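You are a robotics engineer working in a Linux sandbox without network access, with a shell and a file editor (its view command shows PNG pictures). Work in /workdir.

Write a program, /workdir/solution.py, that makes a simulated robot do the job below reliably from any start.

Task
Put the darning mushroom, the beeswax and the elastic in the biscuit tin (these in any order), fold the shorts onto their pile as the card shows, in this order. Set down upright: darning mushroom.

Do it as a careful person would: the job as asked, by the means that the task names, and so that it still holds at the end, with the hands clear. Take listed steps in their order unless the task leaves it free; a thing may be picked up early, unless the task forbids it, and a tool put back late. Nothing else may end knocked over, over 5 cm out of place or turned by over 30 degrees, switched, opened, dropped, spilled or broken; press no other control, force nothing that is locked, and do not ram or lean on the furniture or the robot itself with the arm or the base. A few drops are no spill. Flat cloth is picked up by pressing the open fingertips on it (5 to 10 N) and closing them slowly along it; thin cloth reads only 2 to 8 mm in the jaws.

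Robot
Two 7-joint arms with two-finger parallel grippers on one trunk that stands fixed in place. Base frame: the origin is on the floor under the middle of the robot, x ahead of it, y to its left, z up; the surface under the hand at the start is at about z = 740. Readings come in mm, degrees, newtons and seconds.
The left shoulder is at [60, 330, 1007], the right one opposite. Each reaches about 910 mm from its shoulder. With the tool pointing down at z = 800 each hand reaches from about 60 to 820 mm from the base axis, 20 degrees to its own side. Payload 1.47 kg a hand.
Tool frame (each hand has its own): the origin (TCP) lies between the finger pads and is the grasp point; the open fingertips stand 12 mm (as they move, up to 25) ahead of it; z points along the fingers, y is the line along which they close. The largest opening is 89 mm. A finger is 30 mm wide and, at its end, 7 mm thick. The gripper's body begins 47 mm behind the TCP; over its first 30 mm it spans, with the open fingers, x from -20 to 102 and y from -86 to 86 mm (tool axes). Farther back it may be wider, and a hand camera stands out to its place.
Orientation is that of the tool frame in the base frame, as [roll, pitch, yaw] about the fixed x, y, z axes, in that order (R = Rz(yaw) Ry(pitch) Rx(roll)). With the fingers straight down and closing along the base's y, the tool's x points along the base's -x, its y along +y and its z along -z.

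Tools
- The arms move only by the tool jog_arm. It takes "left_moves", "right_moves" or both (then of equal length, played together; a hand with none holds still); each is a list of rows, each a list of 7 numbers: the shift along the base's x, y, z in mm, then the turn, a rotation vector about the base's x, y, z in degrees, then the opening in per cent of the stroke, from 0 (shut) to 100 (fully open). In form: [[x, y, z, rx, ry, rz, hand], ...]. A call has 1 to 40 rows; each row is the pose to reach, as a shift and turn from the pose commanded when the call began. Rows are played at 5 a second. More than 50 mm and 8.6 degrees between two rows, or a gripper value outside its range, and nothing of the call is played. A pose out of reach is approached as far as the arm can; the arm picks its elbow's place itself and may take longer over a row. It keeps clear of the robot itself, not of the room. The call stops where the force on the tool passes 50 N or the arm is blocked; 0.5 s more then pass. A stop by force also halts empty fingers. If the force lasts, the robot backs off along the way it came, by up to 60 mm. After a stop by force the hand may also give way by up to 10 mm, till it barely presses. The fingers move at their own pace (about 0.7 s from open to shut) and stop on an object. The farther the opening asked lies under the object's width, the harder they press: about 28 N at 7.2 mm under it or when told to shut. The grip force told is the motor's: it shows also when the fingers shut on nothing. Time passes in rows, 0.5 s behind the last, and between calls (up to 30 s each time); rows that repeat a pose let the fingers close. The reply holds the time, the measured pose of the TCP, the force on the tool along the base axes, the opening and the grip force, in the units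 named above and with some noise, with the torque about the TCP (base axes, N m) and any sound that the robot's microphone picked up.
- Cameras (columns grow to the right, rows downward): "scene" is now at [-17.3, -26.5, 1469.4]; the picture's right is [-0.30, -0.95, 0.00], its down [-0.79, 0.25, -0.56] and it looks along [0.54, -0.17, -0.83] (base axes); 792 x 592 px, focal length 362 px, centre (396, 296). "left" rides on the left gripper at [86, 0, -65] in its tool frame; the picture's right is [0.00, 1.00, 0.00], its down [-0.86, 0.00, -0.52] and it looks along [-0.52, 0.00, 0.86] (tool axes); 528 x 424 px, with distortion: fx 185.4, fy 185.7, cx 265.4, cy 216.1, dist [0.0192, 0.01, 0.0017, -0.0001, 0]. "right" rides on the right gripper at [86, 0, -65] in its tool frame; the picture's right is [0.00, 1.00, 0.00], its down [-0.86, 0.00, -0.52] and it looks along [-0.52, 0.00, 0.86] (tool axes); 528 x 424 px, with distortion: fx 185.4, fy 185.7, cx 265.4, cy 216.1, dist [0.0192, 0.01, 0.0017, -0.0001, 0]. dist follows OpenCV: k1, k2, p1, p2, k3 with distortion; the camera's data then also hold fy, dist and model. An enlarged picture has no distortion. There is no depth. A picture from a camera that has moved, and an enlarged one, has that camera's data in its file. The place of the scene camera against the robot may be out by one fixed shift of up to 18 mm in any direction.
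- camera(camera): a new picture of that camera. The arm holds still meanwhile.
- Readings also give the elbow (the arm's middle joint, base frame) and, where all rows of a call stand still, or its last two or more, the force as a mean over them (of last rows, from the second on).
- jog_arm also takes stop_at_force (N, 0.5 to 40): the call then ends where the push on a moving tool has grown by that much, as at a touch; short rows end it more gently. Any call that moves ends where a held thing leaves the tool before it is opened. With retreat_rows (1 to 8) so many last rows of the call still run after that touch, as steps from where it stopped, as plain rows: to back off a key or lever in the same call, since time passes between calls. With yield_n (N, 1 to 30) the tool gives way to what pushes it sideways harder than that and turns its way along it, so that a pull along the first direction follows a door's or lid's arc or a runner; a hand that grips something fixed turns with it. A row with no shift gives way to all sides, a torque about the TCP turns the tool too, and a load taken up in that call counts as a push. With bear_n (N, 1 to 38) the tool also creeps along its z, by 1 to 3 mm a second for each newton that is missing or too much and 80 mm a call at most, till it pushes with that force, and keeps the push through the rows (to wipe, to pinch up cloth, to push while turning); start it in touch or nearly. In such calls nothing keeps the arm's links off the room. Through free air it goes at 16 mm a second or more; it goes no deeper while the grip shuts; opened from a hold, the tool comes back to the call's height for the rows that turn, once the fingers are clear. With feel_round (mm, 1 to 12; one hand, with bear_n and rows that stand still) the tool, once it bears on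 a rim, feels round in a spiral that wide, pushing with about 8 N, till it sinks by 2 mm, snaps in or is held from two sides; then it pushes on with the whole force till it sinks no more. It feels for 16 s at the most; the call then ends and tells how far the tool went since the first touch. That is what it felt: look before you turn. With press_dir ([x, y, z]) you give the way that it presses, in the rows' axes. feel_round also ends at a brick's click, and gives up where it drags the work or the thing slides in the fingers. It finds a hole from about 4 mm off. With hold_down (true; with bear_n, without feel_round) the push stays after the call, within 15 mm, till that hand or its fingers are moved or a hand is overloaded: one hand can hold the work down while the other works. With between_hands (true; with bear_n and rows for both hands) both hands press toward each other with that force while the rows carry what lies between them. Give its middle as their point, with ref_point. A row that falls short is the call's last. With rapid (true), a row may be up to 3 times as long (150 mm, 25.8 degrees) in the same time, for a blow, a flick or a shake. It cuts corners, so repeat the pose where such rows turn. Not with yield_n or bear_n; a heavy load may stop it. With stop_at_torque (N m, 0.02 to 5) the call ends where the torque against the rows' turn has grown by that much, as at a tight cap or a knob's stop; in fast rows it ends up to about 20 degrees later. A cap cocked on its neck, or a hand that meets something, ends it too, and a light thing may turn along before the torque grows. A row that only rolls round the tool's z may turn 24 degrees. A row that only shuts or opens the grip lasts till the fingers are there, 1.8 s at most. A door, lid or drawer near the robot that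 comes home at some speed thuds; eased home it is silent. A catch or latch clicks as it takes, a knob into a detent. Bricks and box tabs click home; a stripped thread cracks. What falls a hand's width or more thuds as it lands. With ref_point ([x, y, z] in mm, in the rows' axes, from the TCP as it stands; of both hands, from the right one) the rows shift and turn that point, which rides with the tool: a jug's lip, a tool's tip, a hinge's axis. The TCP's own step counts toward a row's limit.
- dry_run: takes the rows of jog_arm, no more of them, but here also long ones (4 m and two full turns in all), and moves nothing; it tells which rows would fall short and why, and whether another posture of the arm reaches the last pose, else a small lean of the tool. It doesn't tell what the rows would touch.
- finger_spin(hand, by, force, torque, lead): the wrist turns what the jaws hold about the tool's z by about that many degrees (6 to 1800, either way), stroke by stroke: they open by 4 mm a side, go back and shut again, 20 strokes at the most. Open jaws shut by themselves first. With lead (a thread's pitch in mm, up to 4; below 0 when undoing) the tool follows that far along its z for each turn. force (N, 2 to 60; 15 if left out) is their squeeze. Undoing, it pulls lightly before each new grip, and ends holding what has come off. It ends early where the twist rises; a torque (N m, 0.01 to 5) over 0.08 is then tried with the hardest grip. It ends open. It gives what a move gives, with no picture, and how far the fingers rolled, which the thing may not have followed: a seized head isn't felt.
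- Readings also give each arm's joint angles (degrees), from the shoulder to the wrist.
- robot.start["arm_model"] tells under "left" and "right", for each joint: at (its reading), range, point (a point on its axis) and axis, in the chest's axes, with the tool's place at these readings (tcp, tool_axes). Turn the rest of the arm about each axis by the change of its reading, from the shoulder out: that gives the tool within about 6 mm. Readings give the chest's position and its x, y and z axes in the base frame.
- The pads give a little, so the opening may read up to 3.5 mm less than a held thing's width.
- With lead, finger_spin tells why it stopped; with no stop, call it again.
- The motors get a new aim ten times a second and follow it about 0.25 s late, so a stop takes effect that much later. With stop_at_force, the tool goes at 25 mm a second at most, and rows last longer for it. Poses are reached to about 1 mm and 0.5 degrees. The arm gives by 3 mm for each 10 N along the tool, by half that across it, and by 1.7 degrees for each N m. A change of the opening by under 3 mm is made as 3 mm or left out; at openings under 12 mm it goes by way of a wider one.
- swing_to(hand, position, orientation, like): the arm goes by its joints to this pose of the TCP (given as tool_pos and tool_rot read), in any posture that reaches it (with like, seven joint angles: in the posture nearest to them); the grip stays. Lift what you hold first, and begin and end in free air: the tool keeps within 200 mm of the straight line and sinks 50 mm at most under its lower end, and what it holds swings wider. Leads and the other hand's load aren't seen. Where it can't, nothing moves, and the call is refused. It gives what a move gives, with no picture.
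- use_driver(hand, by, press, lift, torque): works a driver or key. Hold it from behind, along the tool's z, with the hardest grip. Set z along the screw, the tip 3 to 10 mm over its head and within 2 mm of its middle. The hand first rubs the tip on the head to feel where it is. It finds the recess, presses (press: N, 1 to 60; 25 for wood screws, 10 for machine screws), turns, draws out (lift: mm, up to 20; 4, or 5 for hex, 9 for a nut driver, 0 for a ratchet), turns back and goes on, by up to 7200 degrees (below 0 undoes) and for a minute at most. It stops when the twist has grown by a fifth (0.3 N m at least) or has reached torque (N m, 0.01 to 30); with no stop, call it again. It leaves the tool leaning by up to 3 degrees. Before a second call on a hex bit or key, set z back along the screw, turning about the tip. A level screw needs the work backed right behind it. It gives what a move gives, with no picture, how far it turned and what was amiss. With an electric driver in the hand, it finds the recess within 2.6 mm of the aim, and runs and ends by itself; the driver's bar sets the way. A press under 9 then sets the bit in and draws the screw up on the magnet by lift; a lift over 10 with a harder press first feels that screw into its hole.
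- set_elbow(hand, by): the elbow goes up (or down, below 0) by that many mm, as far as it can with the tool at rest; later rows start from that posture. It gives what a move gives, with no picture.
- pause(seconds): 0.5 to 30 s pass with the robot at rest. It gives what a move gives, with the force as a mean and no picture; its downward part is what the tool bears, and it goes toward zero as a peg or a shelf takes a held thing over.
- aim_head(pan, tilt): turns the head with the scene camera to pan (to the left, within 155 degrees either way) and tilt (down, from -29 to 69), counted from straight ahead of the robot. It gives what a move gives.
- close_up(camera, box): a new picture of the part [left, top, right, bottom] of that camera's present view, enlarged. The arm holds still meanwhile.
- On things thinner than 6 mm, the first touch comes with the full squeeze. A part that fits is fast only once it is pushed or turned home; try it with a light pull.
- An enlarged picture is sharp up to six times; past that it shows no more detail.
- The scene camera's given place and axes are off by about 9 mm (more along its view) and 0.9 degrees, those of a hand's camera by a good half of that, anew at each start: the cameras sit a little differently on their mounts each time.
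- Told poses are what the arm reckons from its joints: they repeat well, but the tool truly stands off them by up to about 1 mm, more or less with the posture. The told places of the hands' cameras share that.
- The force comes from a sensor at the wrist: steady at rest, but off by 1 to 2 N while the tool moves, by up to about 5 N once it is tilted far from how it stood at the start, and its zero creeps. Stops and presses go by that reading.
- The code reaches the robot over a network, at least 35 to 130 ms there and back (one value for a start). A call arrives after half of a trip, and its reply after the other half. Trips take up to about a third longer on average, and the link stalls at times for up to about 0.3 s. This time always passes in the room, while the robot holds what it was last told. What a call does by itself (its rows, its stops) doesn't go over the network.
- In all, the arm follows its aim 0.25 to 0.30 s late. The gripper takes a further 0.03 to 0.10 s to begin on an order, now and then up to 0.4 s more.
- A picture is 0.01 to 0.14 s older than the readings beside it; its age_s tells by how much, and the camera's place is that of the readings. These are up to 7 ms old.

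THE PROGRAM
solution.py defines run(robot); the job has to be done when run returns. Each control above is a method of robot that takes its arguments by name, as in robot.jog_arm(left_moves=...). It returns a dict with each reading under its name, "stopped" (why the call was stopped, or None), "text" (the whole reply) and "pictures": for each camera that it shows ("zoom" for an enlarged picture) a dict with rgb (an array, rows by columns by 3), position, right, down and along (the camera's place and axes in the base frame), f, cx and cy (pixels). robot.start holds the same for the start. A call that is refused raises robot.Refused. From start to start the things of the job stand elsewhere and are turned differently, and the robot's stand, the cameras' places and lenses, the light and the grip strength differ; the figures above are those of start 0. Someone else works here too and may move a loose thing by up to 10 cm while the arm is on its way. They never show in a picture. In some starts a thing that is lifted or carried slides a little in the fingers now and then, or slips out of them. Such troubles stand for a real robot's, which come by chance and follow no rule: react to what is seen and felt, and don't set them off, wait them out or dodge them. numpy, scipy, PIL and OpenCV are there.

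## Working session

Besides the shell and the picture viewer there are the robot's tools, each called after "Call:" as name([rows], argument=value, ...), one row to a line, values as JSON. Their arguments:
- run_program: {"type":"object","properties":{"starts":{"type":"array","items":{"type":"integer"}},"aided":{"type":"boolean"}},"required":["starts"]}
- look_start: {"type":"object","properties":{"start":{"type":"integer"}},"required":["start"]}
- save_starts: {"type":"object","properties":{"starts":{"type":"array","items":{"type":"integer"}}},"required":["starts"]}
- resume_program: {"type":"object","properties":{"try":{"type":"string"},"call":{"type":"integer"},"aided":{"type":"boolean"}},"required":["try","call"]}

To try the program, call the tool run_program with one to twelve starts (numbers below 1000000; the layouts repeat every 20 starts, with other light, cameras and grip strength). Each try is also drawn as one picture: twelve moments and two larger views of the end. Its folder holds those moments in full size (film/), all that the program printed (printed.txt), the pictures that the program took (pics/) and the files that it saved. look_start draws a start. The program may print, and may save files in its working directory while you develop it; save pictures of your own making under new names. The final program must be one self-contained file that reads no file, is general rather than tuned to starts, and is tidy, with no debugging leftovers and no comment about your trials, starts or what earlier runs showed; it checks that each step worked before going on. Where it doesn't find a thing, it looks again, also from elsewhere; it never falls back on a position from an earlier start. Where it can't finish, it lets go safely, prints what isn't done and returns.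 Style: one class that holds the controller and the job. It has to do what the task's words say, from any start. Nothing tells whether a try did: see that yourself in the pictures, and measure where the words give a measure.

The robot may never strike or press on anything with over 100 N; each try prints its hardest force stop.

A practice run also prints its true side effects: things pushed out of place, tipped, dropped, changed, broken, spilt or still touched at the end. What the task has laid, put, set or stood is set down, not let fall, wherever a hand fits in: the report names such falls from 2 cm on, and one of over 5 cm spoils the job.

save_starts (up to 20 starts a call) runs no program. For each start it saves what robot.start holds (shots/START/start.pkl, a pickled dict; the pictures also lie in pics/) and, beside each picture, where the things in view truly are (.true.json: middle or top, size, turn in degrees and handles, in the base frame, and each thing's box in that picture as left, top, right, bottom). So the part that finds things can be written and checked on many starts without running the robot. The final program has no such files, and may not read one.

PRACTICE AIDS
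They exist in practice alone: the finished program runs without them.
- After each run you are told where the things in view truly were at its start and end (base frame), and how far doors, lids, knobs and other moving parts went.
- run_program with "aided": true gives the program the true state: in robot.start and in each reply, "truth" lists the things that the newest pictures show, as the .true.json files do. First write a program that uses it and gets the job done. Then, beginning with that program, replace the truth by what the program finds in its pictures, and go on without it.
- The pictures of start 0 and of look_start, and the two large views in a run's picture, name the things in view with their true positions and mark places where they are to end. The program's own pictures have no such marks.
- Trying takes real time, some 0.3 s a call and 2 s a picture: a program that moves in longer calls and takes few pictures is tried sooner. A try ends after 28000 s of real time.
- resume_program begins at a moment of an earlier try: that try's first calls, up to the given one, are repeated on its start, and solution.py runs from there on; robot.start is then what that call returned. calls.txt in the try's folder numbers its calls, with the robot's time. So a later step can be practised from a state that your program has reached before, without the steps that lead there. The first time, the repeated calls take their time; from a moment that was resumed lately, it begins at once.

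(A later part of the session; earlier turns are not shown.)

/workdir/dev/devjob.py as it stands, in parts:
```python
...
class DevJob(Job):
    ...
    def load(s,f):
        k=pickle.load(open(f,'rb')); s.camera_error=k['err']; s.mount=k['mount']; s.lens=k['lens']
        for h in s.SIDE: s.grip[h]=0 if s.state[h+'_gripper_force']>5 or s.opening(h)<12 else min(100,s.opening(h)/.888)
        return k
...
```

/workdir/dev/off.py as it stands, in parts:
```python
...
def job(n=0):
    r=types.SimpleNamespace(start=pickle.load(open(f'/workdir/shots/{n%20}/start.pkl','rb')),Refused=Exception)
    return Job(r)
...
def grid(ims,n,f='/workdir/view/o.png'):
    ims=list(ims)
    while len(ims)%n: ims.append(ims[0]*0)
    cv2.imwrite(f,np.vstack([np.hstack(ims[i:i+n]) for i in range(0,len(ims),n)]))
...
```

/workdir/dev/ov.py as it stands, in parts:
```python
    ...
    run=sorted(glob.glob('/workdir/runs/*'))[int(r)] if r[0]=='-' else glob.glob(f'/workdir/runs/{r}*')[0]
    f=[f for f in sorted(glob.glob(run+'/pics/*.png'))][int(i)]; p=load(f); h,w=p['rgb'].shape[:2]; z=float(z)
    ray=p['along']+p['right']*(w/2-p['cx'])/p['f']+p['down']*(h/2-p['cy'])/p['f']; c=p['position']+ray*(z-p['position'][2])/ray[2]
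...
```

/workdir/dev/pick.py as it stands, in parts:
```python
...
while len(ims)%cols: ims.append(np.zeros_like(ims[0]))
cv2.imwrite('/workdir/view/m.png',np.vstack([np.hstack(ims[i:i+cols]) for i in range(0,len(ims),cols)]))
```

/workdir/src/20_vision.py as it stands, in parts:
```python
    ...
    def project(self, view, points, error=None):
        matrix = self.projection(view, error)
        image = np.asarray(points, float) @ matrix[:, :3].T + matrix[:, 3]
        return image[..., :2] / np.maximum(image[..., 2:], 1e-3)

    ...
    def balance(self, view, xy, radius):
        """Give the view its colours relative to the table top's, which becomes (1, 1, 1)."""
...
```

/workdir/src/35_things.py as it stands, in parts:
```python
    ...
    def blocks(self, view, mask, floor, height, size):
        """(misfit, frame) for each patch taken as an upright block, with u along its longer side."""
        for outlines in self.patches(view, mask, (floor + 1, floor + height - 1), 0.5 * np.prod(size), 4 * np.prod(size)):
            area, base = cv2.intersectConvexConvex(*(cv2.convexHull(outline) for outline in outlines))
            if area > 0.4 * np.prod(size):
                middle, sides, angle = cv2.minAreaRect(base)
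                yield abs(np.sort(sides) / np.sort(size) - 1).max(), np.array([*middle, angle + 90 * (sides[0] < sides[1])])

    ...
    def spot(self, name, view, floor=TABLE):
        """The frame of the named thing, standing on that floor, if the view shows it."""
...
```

Call:
run_program(starts=[280,282,283,284,286,287,290,291,292,294,296,298], aided=false)

```text
start 280: the program ran to its end; ended at 102 s after 69 calls; force stops 0; side effects: none; picture: runs/035_start280/film.png
truly, at the start (base frame, mm): darning mushroom middle [369.0, 120.0, 768.0], turned 37.0 degrees; biscuit tin top [595.0, 55.0, 744.0], turned -90.0 degrees; beeswax middle [430.0, -31.0, 750.0], turned 159.0 degrees; elastic middle [362.0, 13.0, 753.0], turned 163.0 degrees; red shorts middle [559.0, -330.0, 743.0], its own corners (two of the hem, then the upper outer ends) [[378.0, -90.0, 748.0], [378.0, -570.0, 748.0], [742.0, -478.0, 748.0], [741.0, -186.0, 752.0]], the middle of its top edge [742.0, -330.0, 742.0], 100% lying open; biscuit tin middle [595.0, 55.0, 757.0], turned -90.0 degrees; card middle [868.0, -289.0, 873.0], turned -90.0 degrees
truly, at the end (base frame, mm): darning mushroom middle [614.0, 30.0, 772.0], turned 1.0 degrees; biscuit tin top [595.0, 55.0, 744.0], turned -90.0 degrees; beeswax middle [626.0, 88.0, 754.0], turned -89.0 degrees; elastic middle [557.0, 66.0, 756.0], turned 140.0 degrees; red shorts middle [559.0, -330.0, 743.0], its own corners (two of the hem, then the upper outer ends) [[378.0, -90.0, 748.0], [378.0, -570.0, 748.0], [742.0, -478.0, 748.0], [741.0, -186.0, 752.0]], the middle of its top edge [742.0, -330.0, 742.0], 100% lying open; biscuit tin middle [595.0, 55.0, 757.0], turned -90.0 degrees; folded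 red shorts middle [607.0, -729.0, 763.0], turned -99.0 degrees; folded red shorts middle [593.0, -729.0, 747.0], turned -101.0 degrees; card middle [868.0, -289.0, 873.0], turned -90.0 degrees
28 tin check [2.8 1.2 1. ] 0.83; 45 tin check [3.8 2.  0.4] 0.50; 62 tin check [ 1.6 -1.5  0.3] 0.72;

start 282: the program ran to its end; ended at 130 s after 81 calls; force stops 0; side effects: elastic was let fall 4 cm into its place; picture: runs/035_start282/film.png
truly, at the start (base frame, mm): darning mushroom middle [488.0, 239.0, 768.0], turned 158.0 degrees; biscuit tin top [695.0, 105.0, 744.0], turned -90.0 degrees; beeswax middle [434.0, -74.0, 750.0], turned -160.0 degrees; elastic middle [474.0, 158.0, 753.0], turned 10.0 degrees; red shorts middle [659.0, -280.0, 743.0], its own corners (two of the hem, then the upper outer ends) [[478.0, -40.0, 748.0], [478.0, -520.0, 748.0], [842.0, -428.0, 748.0], [841.0, -136.0, 752.0]], the middle of its top edge [842.0, -280.0, 742.0], 100% lying open
truly, at the end (base frame, mm): darning mushroom middle [719.0, 81.0, 772.0], turned 99.0 degrees; biscuit tin top [695.0, 105.0, 744.0], turned -90.0 degrees; beeswax middle [727.0, 138.0, 754.0], turned -90.0 degrees; elastic middle [654.0, 85.0, 756.0], turned 145.0 degrees; red shorts middle [659.0, -280.0, 743.0], its own corners (two of the hem, then the upper outer ends) [[478.0, -40.0, 748.0], [478.0, -520.0, 748.0], [842.0, -428.0, 748.0], [841.0, -136.0, 752.0]], the middle of its top edge [842.0, -280.0, 742.0], 100% lying open; biscuit tin middle [695.0, 105.0, 757.0], turned -90.0 degrees
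28 tin check [-0.4 -1.5  0.1] 0.83; 45 tin check [-8.4  0.4  0.1] 0.73; 49 tin check [12.2 -1.5 -0.5] 0.52; 53 tin check [-8.2  0.9  0.3] 0.75; 56 tin check [-9. -0. -0.] 0.72; 71 tin check [-8.3  4.7 -0.8] 0.75; 74 tin check [ 0.1  0.1 -0. ] 0.75;

start 283: the program ran to its end; ended at 102 s after 69 calls; force stops 0; side effects: none; picture: runs/035_start283/film.png
truly, at the start (base frame, mm): darning mushroom middle [308.0, 150.0, 768.0], turned 117.0 degrees; biscuit tin top [476.0, 252.0, 744.0], turned -118.0 degrees; beeswax middle [521.0, 90.0, 750.0], turned -172.0 degrees; elastic middle [309.0, 258.0, 753.0], turned 146.0 degrees; red shorts middle [509.0, -180.0, 743.0], its own corners (two of the hem, then the upper outer ends) [[328.0, 60.0, 748.0], [328.0, -420.0, 748.0], [692.0, -328.0, 748.0], [691.0, -36.0, 752.0]], the middle of its top edge [692.0, -180.0, 742.0], 100% lying open; biscuit tin middle [476.0, 252.0, 757.0], turned -118.0 degrees; card middle [845.0, -212.0, 873.0], turned -88.0 degrees
truly, at the end (base frame, mm): darning mushroom middle [464.0, 290.0, 772.0], turned -125.0 degrees; biscuit tin top [476.0, 252.0, 744.0], turned -118.0 degrees; beeswax middle [434.0, 242.0, 754.0], turned -118.0 degrees; elastic middle [504.0, 223.0, 756.0], turned -116.0 degrees; red shorts middle [509.0, -180.0, 743.0], its own corners (two of the hem, then the upper outer ends) [[328.0, 60.0, 748.0], [328.0, -420.0, 748.0], [692.0, -328.0, 748.0], [691.0, -36.0, 752.0]], the middle of its top edge [692.0, -180.0, 742.0], 100% lying open; biscuit tin middle [476.0, 252.0, 757.0], turned -118.0 degrees; folded red shorts middle [521.0, -597.0, 763.0], turned -98.0 degrees; folded red shorts middle [507.0, -598.0, 747.0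], turned -100.0 degrees
28 tin check [-0.5  1.5  0.4] 0.64; 45 tin check [-3.1  0.2  0.3] 0.54; 62 tin check [ 0.4 -2.1  0.1] 0.81;

start 284: the program ran to its end; ended at 114 s after 69 calls; force stops 0; side effects: none; picture: runs/035_start284/film.png
truly, at the start (base frame, mm): darning mushroom middle [608.0, 285.0, 768.0], turned 149.0 degrees; biscuit tin top [695.0, 155.0, 744.0], turned -90.0 degrees; beeswax middle [559.0, 102.0, 750.0], turned -147.0 degrees; elastic middle [446.0, 79.0, 753.0], turned -108.0 degrees; red shorts middle [659.0, -230.0, 743.0], its own corners (two of the hem, then the upper outer ends) [[478.0, 10.0, 748.0], [478.0, -470.0, 748.0], [842.0, -378.0, 748.0], [841.0, -86.0, 752.0]], the middle of its top edge [842.0, -230.0, 742.0], 100% lying open
truly, at the end (base frame, mm): darning mushroom middle [683.0, 177.0, 772.0], turned -96.0 degrees; biscuit tin top [695.0, 155.0, 744.0], turned -90.0 degrees; beeswax middle [663.0, 123.0, 754.0], turned -91.0 degrees; elastic middle [735.0, 141.0, 756.0], turned 30.0 degrees; red shorts middle [659.0, -230.0, 743.0], its own corners (two of the hem, then the upper outer ends) [[478.0, 10.0, 748.0], [478.0, -470.0, 748.0], [842.0, -378.0, 748.0], [841.0, -86.0, 752.0]], the middle of its top edge [842.0, -230.0, 742.0], 100% lying open; biscuit tin middle [695.0, 155.0, 757.0], turned -90.0 degrees; folded red shorts middle [577.0, -605.0, 763.0], turned -89.0 degrees; folded red shorts middle [563.0, -618.0, 747.0], turned -91.0 degrees
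28 tin check [-0.2  5.2  0.4] 0.63; 45 tin check [-3.7  1.9  0.5] 0.56; 62 tin check [-1.5  1.9  0.2] 0.75;

start 286: the program ran to its end; ended at 111 s after 69 calls; force stops 0; side effects: none; picture: runs/035_start286/film.png
truly, at the start (base frame, mm): darning mushroom middle [517.0, 391.0, 768.0], turned -48.0 degrees; biscuit tin top [645.0, 255.0, 744.0], turned -90.0 degrees; beeswax middle [467.0, 311.0, 750.0], turned 94.0 degrees; elastic middle [464.0, 183.0, 753.0], turned -50.0 degrees; red shorts middle [609.0, -130.0, 743.0], its own corners (two of the hem, then the upper outer ends) [[428.0, 110.0, 748.0], [428.0, -370.0, 748.0], [792.0, -278.0, 748.0], [791.0, 15.0, 752.0]], the middle of its top edge [792.0, -130.0, 742.0], 100% lying open; biscuit tin middle [645.0, 255.0, 757.0], turned -90.0 degrees
truly, at the end (base frame, mm): darning mushroom middle [667.0, 228.0, 772.0], turned 59.0 degrees; biscuit tin top [645.0, 255.0, 744.0], turned -90.0 degrees; beeswax middle [679.0, 289.0, 754.0], turned 90.0 degrees; elastic middle [604.0, 267.0, 756.0], turned 81.0 degrees; red shorts middle [609.0, -130.0, 743.0], its own corners (two of the hem, then the upper outer ends) [[428.0, 110.0, 748.0], [428.0, -370.0, 748.0], [792.0, -278.0, 748.0], [791.0, 15.0, 752.0]], the middle of its top edge [792.0, -130.0, 742.0], 100% lying open; biscuit tin middle [645.0, 255.0, 757.0], turned -90.0 degrees; folded red shorts middle [662.0, -549.0, 763.0], turned -114.0 degrees; folded red shorts middle [655.0, -536.0, 747.0], turned -117.0 degrees
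28 tin check [-0.8 -2.4 -0.1] 0.87; 45 tin check [-2.   0.2 -0.2] 0.75; 62 tin check [-3.   0.9  0.6] 0.54;

start 287: the program ran to its end; ended at 110 s after 69 calls; force stops 0; side effects: none; picture: runs/035_start287/film.png
truly, at the start (base frame, mm): darning mushroom middle [559.0, 373.0, 768.0], turned -109.0 degrees; biscuit tin top [695.0, 205.0, 744.0], turned -90.0 degrees; beeswax middle [507.0, 201.0, 750.0], turned 89.0 degrees; elastic middle [544.0, 119.0, 753.0], turned -4.0 degrees; red shorts middle [659.0, -180.0, 743.0], its own corners (two of the hem, then the upper outer ends) [[478.0, 60.0, 748.0], [478.0, -420.0, 748.0], [842.0, -328.0, 748.0], [841.0, -36.0, 752.0]], the middle of its top edge [842.0, -180.0, 742.0], 100% lying open
truly, at the end (base frame, mm): darning mushroom middle [706.0, 183.0, 772.0], turned -93.0 degrees; biscuit tin top [695.0, 205.0, 744.0], turned -90.0 degrees; beeswax middle [728.0, 237.0, 754.0], turned 90.0 degrees; elastic middle [656.0, 216.0, 756.0], turned 130.0 degrees; red shorts middle [659.0, -180.0, 743.0], its own corners (two of the hem, then the upper outer ends) [[478.0, 60.0, 748.0], [478.0, -420.0, 748.0], [842.0, -328.0, 748.0], [841.0, -36.0, 752.0]], the middle of its top edge [842.0, -180.0, 742.0], 100% lying open; biscuit tin middle [695.0, 205.0, 757.0], turned -90.0 degrees; folded red shorts middle [655.0, -581.0, 763.0], turned -87.0 degrees; folded red shorts middle [641.0, -595.0, 747.0], turned -90.0 degrees
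28 tin check [1.2 1.  0.1] 0.87; 45 tin check [-1.5  3.5  0.1] 0.80; 62 tin check [-1.5  3.4 -0.5] 0.76;

start 290: the program ran to its end; ended at 106 s after 75 calls; force stops 0; side effects: none; picture: runs/035_start290/film.png
truly, at the start (base frame, mm): darning mushroom middle [455.0, 72.0, 768.0], turned 166.0 degrees; biscuit tin top [645.0, 55.0, 744.0], turned -90.0 degrees; beeswax middle [415.0, 178.0, 750.0], turned -81.0 degrees; elastic middle [482.0, -42.0, 753.0], turned -82.0 degrees; red shorts middle [609.0, -330.0, 743.0], its own corners (two of the hem, then the upper outer ends) [[428.0, -90.0, 748.0], [428.0, -570.0, 748.0], [792.0, -478.0, 748.0], [791.0, -186.0, 752.0]], the middle of its top edge [792.0, -330.0, 742.0], 100% lying open; biscuit tin middle [645.0, 55.0, 757.0], turned -90.0 degrees
truly, at the end (base frame, mm): darning mushroom middle [624.0, 83.0, 772.0], turned 142.0 degrees; biscuit tin top [645.0, 55.0, 744.0], turned -90.0 degrees; beeswax middle [612.0, 25.0, 754.0], turned -90.0 degrees; elastic middle [686.0, 44.0, 756.0], turned -120.0 degrees; red shorts middle [609.0, -330.0, 743.0], its own corners (two of the hem, then the upper outer ends) [[428.0, -90.0, 748.0], [428.0, -570.0, 748.0], [792.0, -478.0, 748.0], [791.0, -186.0, 752.0]], the middle of its top edge [792.0, -330.0, 742.0], 100% lying open; biscuit tin middle [645.0, 55.0, 757.0], turned -90.0 degrees; folded red shorts middle [624.0, -723.0, 763.0], turned -88.0 degrees; folded red shorts middle [610.0, -737.0, 747.0], turned -91.0 degrees
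29 tin check [ 0.8  1.6 -0.4] 0.65; 46 tin check [-2.   0.   0.1] 0.72; 57 picked darning mushroom None; 68 tin check [2.  1.  0.1] 0.66;

start 291: the program ran to its end; ended at 159 s after 98 calls; force stops 0; side effects: none; picture: runs/035_start291/film.png
truly, at the start (base frame, mm): darning mushroom middle [469.0, 200.0, 768.0], turned -100.0 degrees; biscuit tin top [645.0, 205.0, 744.0], turned -90.0 degrees; beeswax middle [440.0, 110.0, 750.0], turned -64.0 degrees; elastic middle [427.0, 289.0, 753.0], turned 96.0 degrees; red shorts middle [609.0, -180.0, 743.0], its own corners (two of the hem, then the upper outer ends) [[428.0, 60.0, 748.0], [428.0, -420.0, 748.0], [792.0, -328.0, 748.0], [791.0, -36.0, 752.0]], the middle of its top edge [792.0, -180.0, 742.0], 100% lying open; biscuit tin middle [645.0, 205.0, 757.0], turned -90.0 degrees
truly, at the end (base frame, mm): darning mushroom middle [628.0, 240.0, 772.0], turned 28.0 degrees; biscuit tin top [645.0, 205.0, 744.0], turned -90.0 degrees; beeswax middle [610.0, 179.0, 754.0], turned -90.0 degrees; elastic middle [683.0, 195.0, 756.0], turned -147.0 degrees; red shorts middle [609.0, -180.0, 743.0], its own corners (two of the hem, then the upper outer ends) [[428.0, 60.0, 748.0], [428.0, -420.0, 748.0], [792.0, -328.0, 748.0], [791.0, -36.0, 752.0]], the middle of its top edge [792.0, -180.0, 742.0], 100% lying open; biscuit tin middle [645.0, 205.0, 757.0], turned -90.0 degrees; folded red shorts middle [649.0, -589.0, 763.0], turned -79.0 degrees; folded red shorts middle [639.0, -598.0, 747.0], turned -82.0 degrees
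38 picked beeswax None; 50 tin check [-1.2  6.1  0.1] 0.48; 53 tin check [ 0.  1. -0.] 0.48; 71 tin check [-1.6  1.9  1.8] 0.40; 88 tin check [-1.3  8.3  0.4] 0.54; 91 tin check [-0.1 -0.9 -0.3] 0.65;

start 292: the program ran to its end; ended at 103 s after 69 calls; force stops 0; side effects: none; picture: runs/035_start292/film.png
truly, at the start (base frame, mm): darning mushroom middle [375.0, 107.0, 768.0], turned -42.0 degrees; biscuit tin top [545.0, 105.0, 744.0], turned -90.0 degrees; beeswax middle [301.0, -12.0, 750.0], turned -109.0 degrees; elastic middle [418.0, 204.0, 753.0], turned -129.0 degrees; red shorts middle [509.0, -280.0, 743.0], its own corners (two of the hem, then the upper outer ends) [[328.0, -40.0, 748.0], [328.0, -520.0, 748.0], [692.0, -428.0, 748.0], [691.0, -136.0, 752.0]], the middle of its top edge [692.0, -280.0, 742.0], 100% lying open; card middle [838.0, -157.0, 873.0], turned -97.0 degrees; biscuit tin middle [545.0, 105.0, 757.0], turned -90.0 degrees
truly, at the end (base frame, mm): darning mushroom middle [540.0, 129.0, 772.0], turned -77.0 degrees; biscuit tin top [545.0, 105.0, 744.0], turned -90.0 degrees; beeswax middle [513.0, 73.0, 754.0], turned -91.0 degrees; elastic middle [585.0, 92.0, 756.0], turned 179.0 degrees; red shorts middle [509.0, -280.0, 743.0], its own corners (two of the hem, then the upper outer ends) [[328.0, -40.0, 747.0], [328.0, -520.0, 747.0], [692.0, -428.0, 748.0], [691.0, -136.0, 751.0]], the middle of its top edge [692.0, -280.0, 742.0], 100% lying open; biscuit tin middle [545.0, 105.0, 757.0], turned -90.0 degrees; folded red shorts middle [508.0, -667.0, 763.0], turned -92.0 degrees; folded red shorts middle [492.0, -675.0, 747.0], turned -94.0 degrees; card middle [838.0, -157.0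, 873.0], turned -97.0 degrees
28 tin check [-1.   4.8  0.8] 0.64; 45 tin check [ 3.1 -0.2  0.1] 0.72; 62 tin check [ 0.4 -0.4  0.5] 0.72;

start 294: the program ran to its end; ended at 89 s after 52 calls; force stops 0; side effects: none; picture: runs/035_start294/film.png
truly, at the start (base frame, mm): darning mushroom middle [576.0, 313.0, 768.0], turned -131.0 degrees; biscuit tin top [645.0, 155.0, 744.0], turned -90.0 degrees; beeswax middle [502.0, 151.0, 750.0], turned -29.0 degrees; elastic middle [437.0, 67.0, 753.0], turned 105.0 degrees; red shorts middle [609.0, -230.0, 743.0], its own corners (two of the hem, then the upper outer ends) [[428.0, 10.0, 748.0], [428.0, -470.0, 748.0], [792.0, -378.0, 748.0], [791.0, -86.0, 752.0]], the middle of its top edge [792.0, -230.0, 742.0], 100% lying open; card middle [937.0, -242.0, 873.0], turned -80.0 degrees; biscuit tin middle [645.0, 155.0, 757.0], turned -90.0 degrees
truly, at the end (base frame, mm): darning mushroom middle [576.0, 313.0, 768.0], turned -131.0 degrees; biscuit tin top [645.0, 155.0, 744.0], turned -90.0 degrees; beeswax middle [502.0, 151.0, 750.0], turned -29.0 degrees; elastic middle [437.0, 67.0, 753.0], turned 105.0 degrees; red shorts middle [609.0, -230.0, 743.0], its own corners (two of the hem, then the upper outer ends) [[428.0, 10.0, 748.0], [428.0, -470.0, 748.0], [792.0, -378.0, 748.0], [791.0, -86.0, 752.0]], the middle of its top edge [792.0, -230.0, 742.0], 100% lying open; biscuit tin middle [645.0, 155.0, 757.0], turned -90.0 degrees; folded red shorts middle [548.0, -638.0, 763.0], turned -92.0 degrees; folded red shorts middle [532.0, -646.0, 747.0], turned -95.0 degrees
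22 picked beeswax None; 27 picked beeswax None; 32 picked beeswax None; 37 picked beeswax None; 42 picked beeswax None; 47 picked beeswax None; 52 picked beeswax None; FAILED the beeswax did not get into the tin 52

start 296: the program ran to its end; ended at 108 s after 70 calls; force stops 0; side effects: none; picture: runs/035_start296/film.png
truly, at the start (base frame, mm): darning mushroom middle [483.0, 184.0, 768.0], turned 49.0 degrees; biscuit tin top [645.0, 155.0, 744.0], turned -90.0 degrees; beeswax middle [524.0, 303.0, 750.0], turned -92.0 degrees; elastic middle [397.0, 1.0, 753.0], turned -173.0 degrees; red shorts middle [609.0, -230.0, 743.0], its own corners (two of the hem, then the upper outer ends) [[428.0, 10.0, 748.0], [428.0, -470.0, 748.0], [792.0, -378.0, 748.0], [791.0, -86.0, 752.0]], the middle of its top edge [792.0, -230.0, 742.0], 100% lying open; biscuit tin middle [645.0, 155.0, 757.0], turned -90.0 degrees
truly, at the end (base frame, mm): darning mushroom middle [654.0, 135.0, 772.0], turned 89.0 degrees; biscuit tin top [645.0, 155.0, 744.0], turned -90.0 degrees; beeswax middle [678.0, 187.0, 754.0], turned -89.0 degrees; elastic middle [606.0, 167.0, 756.0], turned 1.0 degrees; red shorts middle [609.0, -230.0, 743.0], its own corners (two of the hem, then the upper outer ends) [[428.0, 10.0, 748.0], [428.0, -470.0, 748.0], [792.0, -378.0, 748.0], [791.0, -86.0, 752.0]], the middle of its top edge [792.0, -230.0, 742.0], 100% lying open; biscuit tin middle [645.0, 155.0, 757.0], turned -90.0 degrees; folded red shorts middle [640.0, -630.0, 763.0], turned -72.0 degrees; folded red shorts middle [624.0, -636.0, 747.0], turned -74.0 degrees; card middle [948.0, -135.0, 873.0], turned -86.0 degrees
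28 tin check [-2.6  0.9  0.1] 0.81; 46 tin check [-0.1 -1.3  0.1] 0.78; 63 tin check [-1.   3.1 -0.7] 0.70;

start 298: the program ran to its end; ended at 119 s after 75 calls; force stops 0; side effects: none; picture: runs/035_start298/film.png
truly, at the start (base frame, mm): darning mushroom middle [530.0, 160.0, 768.0], turned 20.0 degrees; biscuit tin top [695.0, 105.0, 744.0], turned -90.0 degrees; beeswax middle [531.0, 12.0, 750.0], turned 127.0 degrees; elastic middle [450.0, 3.0, 753.0], turned -93.0 degrees; red shorts middle [659.0, -280.0, 743.0], its own corners (two of the hem, then the upper outer ends) [[478.0, -40.0, 748.0], [478.0, -520.0, 748.0], [842.0, -428.0, 748.0], [841.0, -136.0, 752.0]], the middle of its top edge [842.0, -280.0, 742.0], 100% lying open; biscuit tin middle [695.0, 105.0, 757.0], turned -90.0 degrees; card middle [977.0, -274.0, 873.0], turned -88.0 degrees; folded red shorts middle [581.0, -676.0, 763.0], turned -80.0 degrees
truly, at the end (base frame, mm): darning mushroom middle [672.0, 130.0, 772.0], turned 149.0 degrees; biscuit tin top [695.0, 105.0, 744.0], turned -90.0 degrees; beeswax middle [664.0, 72.0, 754.0], turned 90.0 degrees; elastic middle [735.0, 100.0, 756.0], turned 56.0 degrees; red shorts middle [659.0, -280.0, 743.0], its own corners (two of the hem, then the upper outer ends) [[478.0, -40.0, 748.0], [478.0, -520.0, 748.0], [842.0, -428.0, 748.0], [841.0, -136.0, 752.0]], the middle of its top edge [842.0, -280.0, 742.0], 100% lying open; biscuit tin middle [695.0, 105.0, 757.0], turned -90.0 degrees; folded red shorts middle [581.0, -676.0, 763.0], turned -80.0 degrees; folded red shorts middle [570.0, -686.0, 747.0], turned -82.0 degrees
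28 tin check [4.8 3.5 0.3] 0.59; 45 tin check [-4.5  4.5 -0.8] 0.57; 48 tin check [-0.5 -0.1 -0.2] 0.55; 65 tin check [-5.6  2.8 -0.4] 0.71; 68 tin check [ 0.3 -0.2 -0.2] 0.71;
```

```bash
cd /workdir; cat > dev/mm.py <<'EOF'
import sys,glob,cv2,numpy as np
# mm.py cols scale run:idx ...
a=sys.argv[1:]; cols=int(a[0]); sc=float(a[1]); W,H=int(792*sc),int(592*sc); ims=[]
for x in a[2:]:
    r,ii=x.split(':'); run=glob.glob(f'/workdir/runs/*{r}')[-1]
    fs=[f for f in sorted(glob.glob(run+'/pics/*.png')) if not f.split('/')[-1].startswith('000')]
    for i in ii.split(','):
        f=fs[int(i)]; im=cv2.resize(cv2.imread(f),(W,H),interpolation=cv2.INTER_AREA); cv2.putText(im,r+' '+i+' '+f.split('/')[-1][:3],(5,18),0,.55,(0,255,255),2); ims.append(im)
while len(ims)%cols: ims.append(np.zeros_like(ims[0]))
cv2.imwrite('/workdir/view/m.png',np.vstack([np.hstack(ims[i:i+cols]) for i in range(0,len(ims),cols)]))
EOF
python3 dev/mm.py 4 0.42 start294:9,10 start291:10,12 start282:15,16,17 start290:19
```

```text
(no output)
```

View /workdir/view/m.png

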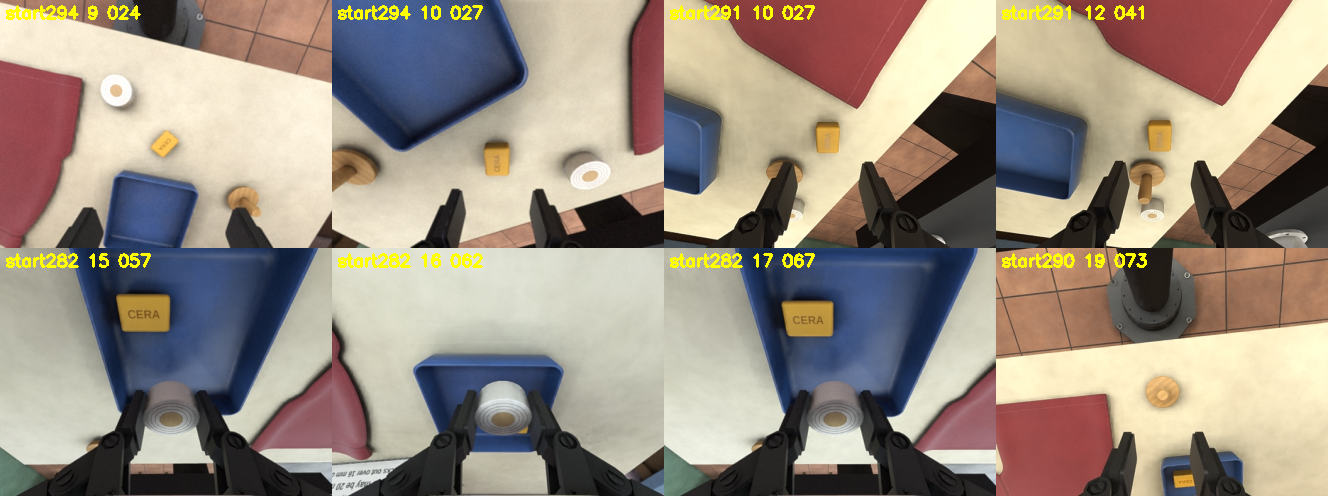

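```bash
cd /workdir && cat >> dev/off.py <<'EOF'
import json
def pic(run,i):
    run=sorted(glob.glob(f'/workdir/runs/*{run}'))[-1]
    f=[f for f in sorted(glob.glob(run+'/pics/*.png')) if not f.split('/')[-1].startswith('000')][i]
    d=json.load(open(f[:-4]+'.json')); d={k:(np.array(v,float) if isinstance(v,list) else v) for k,v in d.items()}
    d['rgb']=cv2.imread(f)[...,::-1].copy(); return d
EOF
cat > /tmp/a.py <<'EOF'
exec(open('/workdir/dev/off.py').read())
j=job(); v=pic('start294',10); print({k:x for k,x in v.items() if k!='rgb'})
ims=[]
for run,i,xy,r in (('start294',10,(502,151),150),('start291',10,(440,110),150),('start291',12,(440,110),150),('start290',18,(455,72),150)):
    v=pic(run,i); v['camera']='left'; j.balance(v,np.array(xy,float),r)
    red, green, blue = np.moveaxis(v["colour"] + 0.02, -1, 0)
    m=(green > 1.55 * blue) & (red < 1.45 * green) & (red > 0.5)
    print(list(j.blocks(v,m,740,20,(40,28))),j.spot('darning mushroom',v))
    im=np.clip(v['colour'][...,::-1]*200,0,255).astype('u1'); im[m]=im[m]//2+np.array([0,0,127],'u1'); ims.append(im[200:480,270:600])
grid(ims,4)
EOF
python3 /tmp/a.py; sed -n 20,30p runs/035_start291/calls.txt | head -3; grep -c . runs/035_start291/log.txt; sed -n 8,30p runs/035_start291/log.txt | cut -c1-170
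```

```text
{'position': array([576.8, 109.3, 904.7]), 'right': array([-0.5, -0.9,  0. ]), 'down': array([-0.8,  0.4,  0.5]), 'along': array([-0.4,  0.2, -0.9]), 'f': 239.6, 'cx': 262.6, 'cy': 269.5, 'age_s': 0.076}
[(np.float64(0.18000965118408208), array([491.1, 156.1, 152.7]))] [567.4 310.2   0. ]
[(np.float64(0.037200927734375), array([438.9, 111.8, 116.4]))] None
[(np.float64(0.042933327811104816), array([477.2, 125.4, 111.6]))] [468.2 203.3   0. ]
[] [432.   4.   0.]
20 29.7 s close_up
21 33.5 s jog_arm
22 33.6 s close_up
81
14 swing_to 24.2 rt=32 {} r [309.1, -600.2, 1010.4] F[0.0, 0.2, -0.2] o88.7 g0.1 [-29, -22, -15, 130, -6, 70, -146] e[-3, -311, 1297] 
17 swing_to 27.9 rt=41 {} l [666.4, 221.8, 928.3] F[0.0, -0.5, -0.2] o88.7 g0.0 [-9, 44, 29, 61, -13, 87, -141] e[300, 342, 1181] 
19 swing_to 29.6 rt=45 {} l [480.3, 108.7, 923.9] F[0.2, -0.3, 0.0] o88.7 g0.1 [15, 14, 9, 104, 5, 74, -152] e[176, 288, 1278] 
21 jog_arm 33.5 rt=51 {} l [440.5, 106.3, 840.4] F[-0.2, -0.3, 0.4] o52.0 g0.0 [26, 5, 4, 133, 0, 41, -33] e[131, 291, 1294] 
23 jog_arm 34.6 rt=53 {} l [443.0, 110.2, 839.2] F[0.0, 0.0, 0.0] o52.0 g0.0 [25, 5, 4, 133, 0, 40, -33] e[131, 291, 1293] 
24 jog_arm 38.2 rt=58 {'stop_at_force': 4} l [443.0, 109.9, 768.6] F[-0.1, -0.1, 0.1] o52.0 g0.0 [25, 15, 4, 135, -1, 29, -32] e[174, 271, 1275] 
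25 jog_arm 40.0 rt=60 {} l [442.8, 109.9, 768.6] F[-0.1, 0.1, 0.2] o28.1 g24.4 [26, 15, 3, 134, -2, 29, -31] e[174, 270, 1275] 
25 picked beeswax 28 28.1
26 jog_arm 41.5 rt=64 {} l [442.4, 110.1, 815.6] F[-0.2, 0.1, 0.2] o28.1 g24.0 [25, 8, 4, 134, -1, 37, -32] e[145, 285, 1287] 
27 jog_arm 43.0 rt=67 {} l [516.2, 135.1, 814.9] F[-0.1, 0.0, -0.1] o0.0 g19.6 [19, 17, 3, 121, -1, 40, -50] e[189, 281, 1271] stopped in row 5 (left hand): the held thin
28 jog_arm 43.8 rt=68 {} l [515.7, 135.6, 840.1] F[-0.1, -0.2, -0.4] o0.0 g19.3 [19, 14, 3, 121, -1, 44, -50] e[177, 284, 1276] 
29 jog_arm 44.8 rt=69 {} l [515.4, 135.3, 909.5] F[-0.3, -0.2, -0.3] o88.4 g0.1 [19, 8, 4, 116, 0, 55, -51] e[148, 295, 1288] 
30 swing_to 47.5 rt=73 {} l [553.1, 142.6, 924.2] F[-1.0, -0.3, -0.1] o88.4 g0.1 [3, 25, 17, 90, 0, 78, -148] e[229, 305, 1251] 
32 jog_arm 51.1 rt=78 {} l [477.6, 121.4, 839.5] F[0.1, -0.3, 0.2] o52.4 g0.1 [18, 10, 8, 127, -1, 42, -40] e[155, 291, 1287] 
34 jog_arm 52.1 rt=79 {} l [481.4, 123.0, 840.3] F[-0.3, -0.1, -0.2] o52.4 g0.0 [18, 10, 8, 126, -2, 42, -40] e[156, 291, 1286] 
35 jog_arm 55.8 rt=82 {'stop_at_force': 4} l [481.0, 122.9, 768.4] F[-0.1, -0.3, -0.1] o52.4 g0.1 [18, 19, 7, 128, -5, 32, -38] e[198, 276, 1265] 
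36 jog_arm 57.8 rt=84 {} l [480.8, 122.9, 768.2] F[-0.1, -0.3, -0.1] o0.0 g19.3 [18, 19, 7, 128, -5, 32, -38] e[198, 276, 1265] 
37 jog_arm 59.1 rt=85 {} l [480.8, 122.9, 768.2] F[0.0, -0.4, 0.0] o52.0 g0.1 [18, 19, 7, 128, -5, 32, -38] e[198, 276, 1265] 
38 jog_arm 60.2 rt=86 {} l [480.1, 122.9, 839.5] F[0.3, -0.2, -0.3] o52.0 g0.0 [17, 10, 9, 127, -2, 42, -40] e[156, 290, 1286] 
38 picked beeswax None 52.0
39 jog_arm 61.2 rt=87 {} l [480.7, 123.4, 910.3] F[-0.2, 0.1, -0.1] o52.0 g0.2 [17, 3, 9, 122, -1, 53, -41] e[123, 300, 1296] 
40 swing_to 64.1 rt=90 {} l [518.7, 128.1, 923.9] F[0.1, 0.0, 0.0] o52.0 g0.1 [8, 19, 13, 98, 3, 76, -150] e[203, 296, 1266] 
42 jog_arm 67.6 rt=95 {} l [416.9, 117.0, 840.1] F[0.2, -0.1, -0.2] o52.0 g0.1 [19, 1, 11, 138, 0, 40, -36] e[112, 301, 1299] 
```

View /workdir/view/o.png

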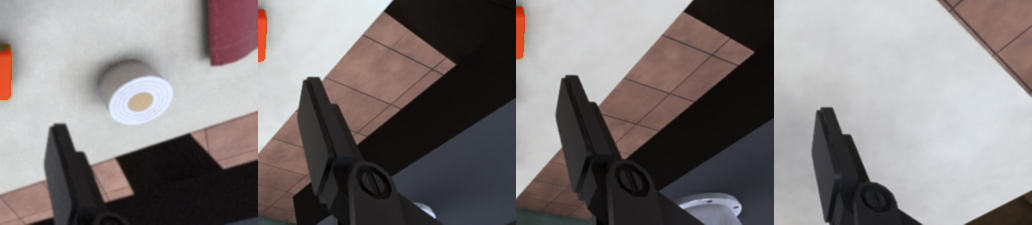

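```bash
cd /workdir && cat > /tmp/a.py <<'EOF'
exec(open('/workdir/dev/off.py').read())
j=job()
ims=[]
for run,i,xy,r in (('start294',10,(502,151),150),('start291',10,(440,110),150),('start284',10,(559,102),150),('start298',10,(531,12),150)):
    v=pic(run,i); v['camera']='left'; j.balance(v,np.array(xy,float),r)
    red, green, blue = np.moveaxis(v["colour"] + 0.02, -1, 0)
    m=(green > 1.55 * blue) & (red < 1.45 * green) & (red > 0.5)
    c=j.project(v,[*xy,750]).astype(int); print(run,[ (100*v['colour'][c[1]+d,c[0]]).astype(int).tolist() for d in range(-34,-10,4)])
    im=np.clip(v['colour'][...,::-1]*200,0,255).astype('u1'); cs=cv2.findContours(m.astype('u1'),0,1)[0]; cv2.drawContours(im,cs,-1,(0,0,255)); ims.append(cv2.resize(im[c[1]-50:c[1]+50,c[0]-50:c[0]+50],(250,250)))
grid(ims,4)
EOF
python3 /tmp/a.py
```

```text
start294 [[74, 74, 75], [70, 70, 71], [60, 61, 60], [49, 48, 48], [39, 35, 30], [38, 29, 14]]
start291 [[77, 77, 75], [71, 71, 68], [62, 61, 58], [49, 37, 18], [61, 46, 19], [88, 70, 30]]
start284 [[84, 84, 83], [75, 72, 65], [69, 53, 25], [78, 61, 24], [106, 87, 43], [104, 84, 39]]
start298 [[63, 61, 59], [54, 50, 44], [67, 51, 23], [76, 58, 25], [97, 78, 34], [108, 88, 43]]
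```

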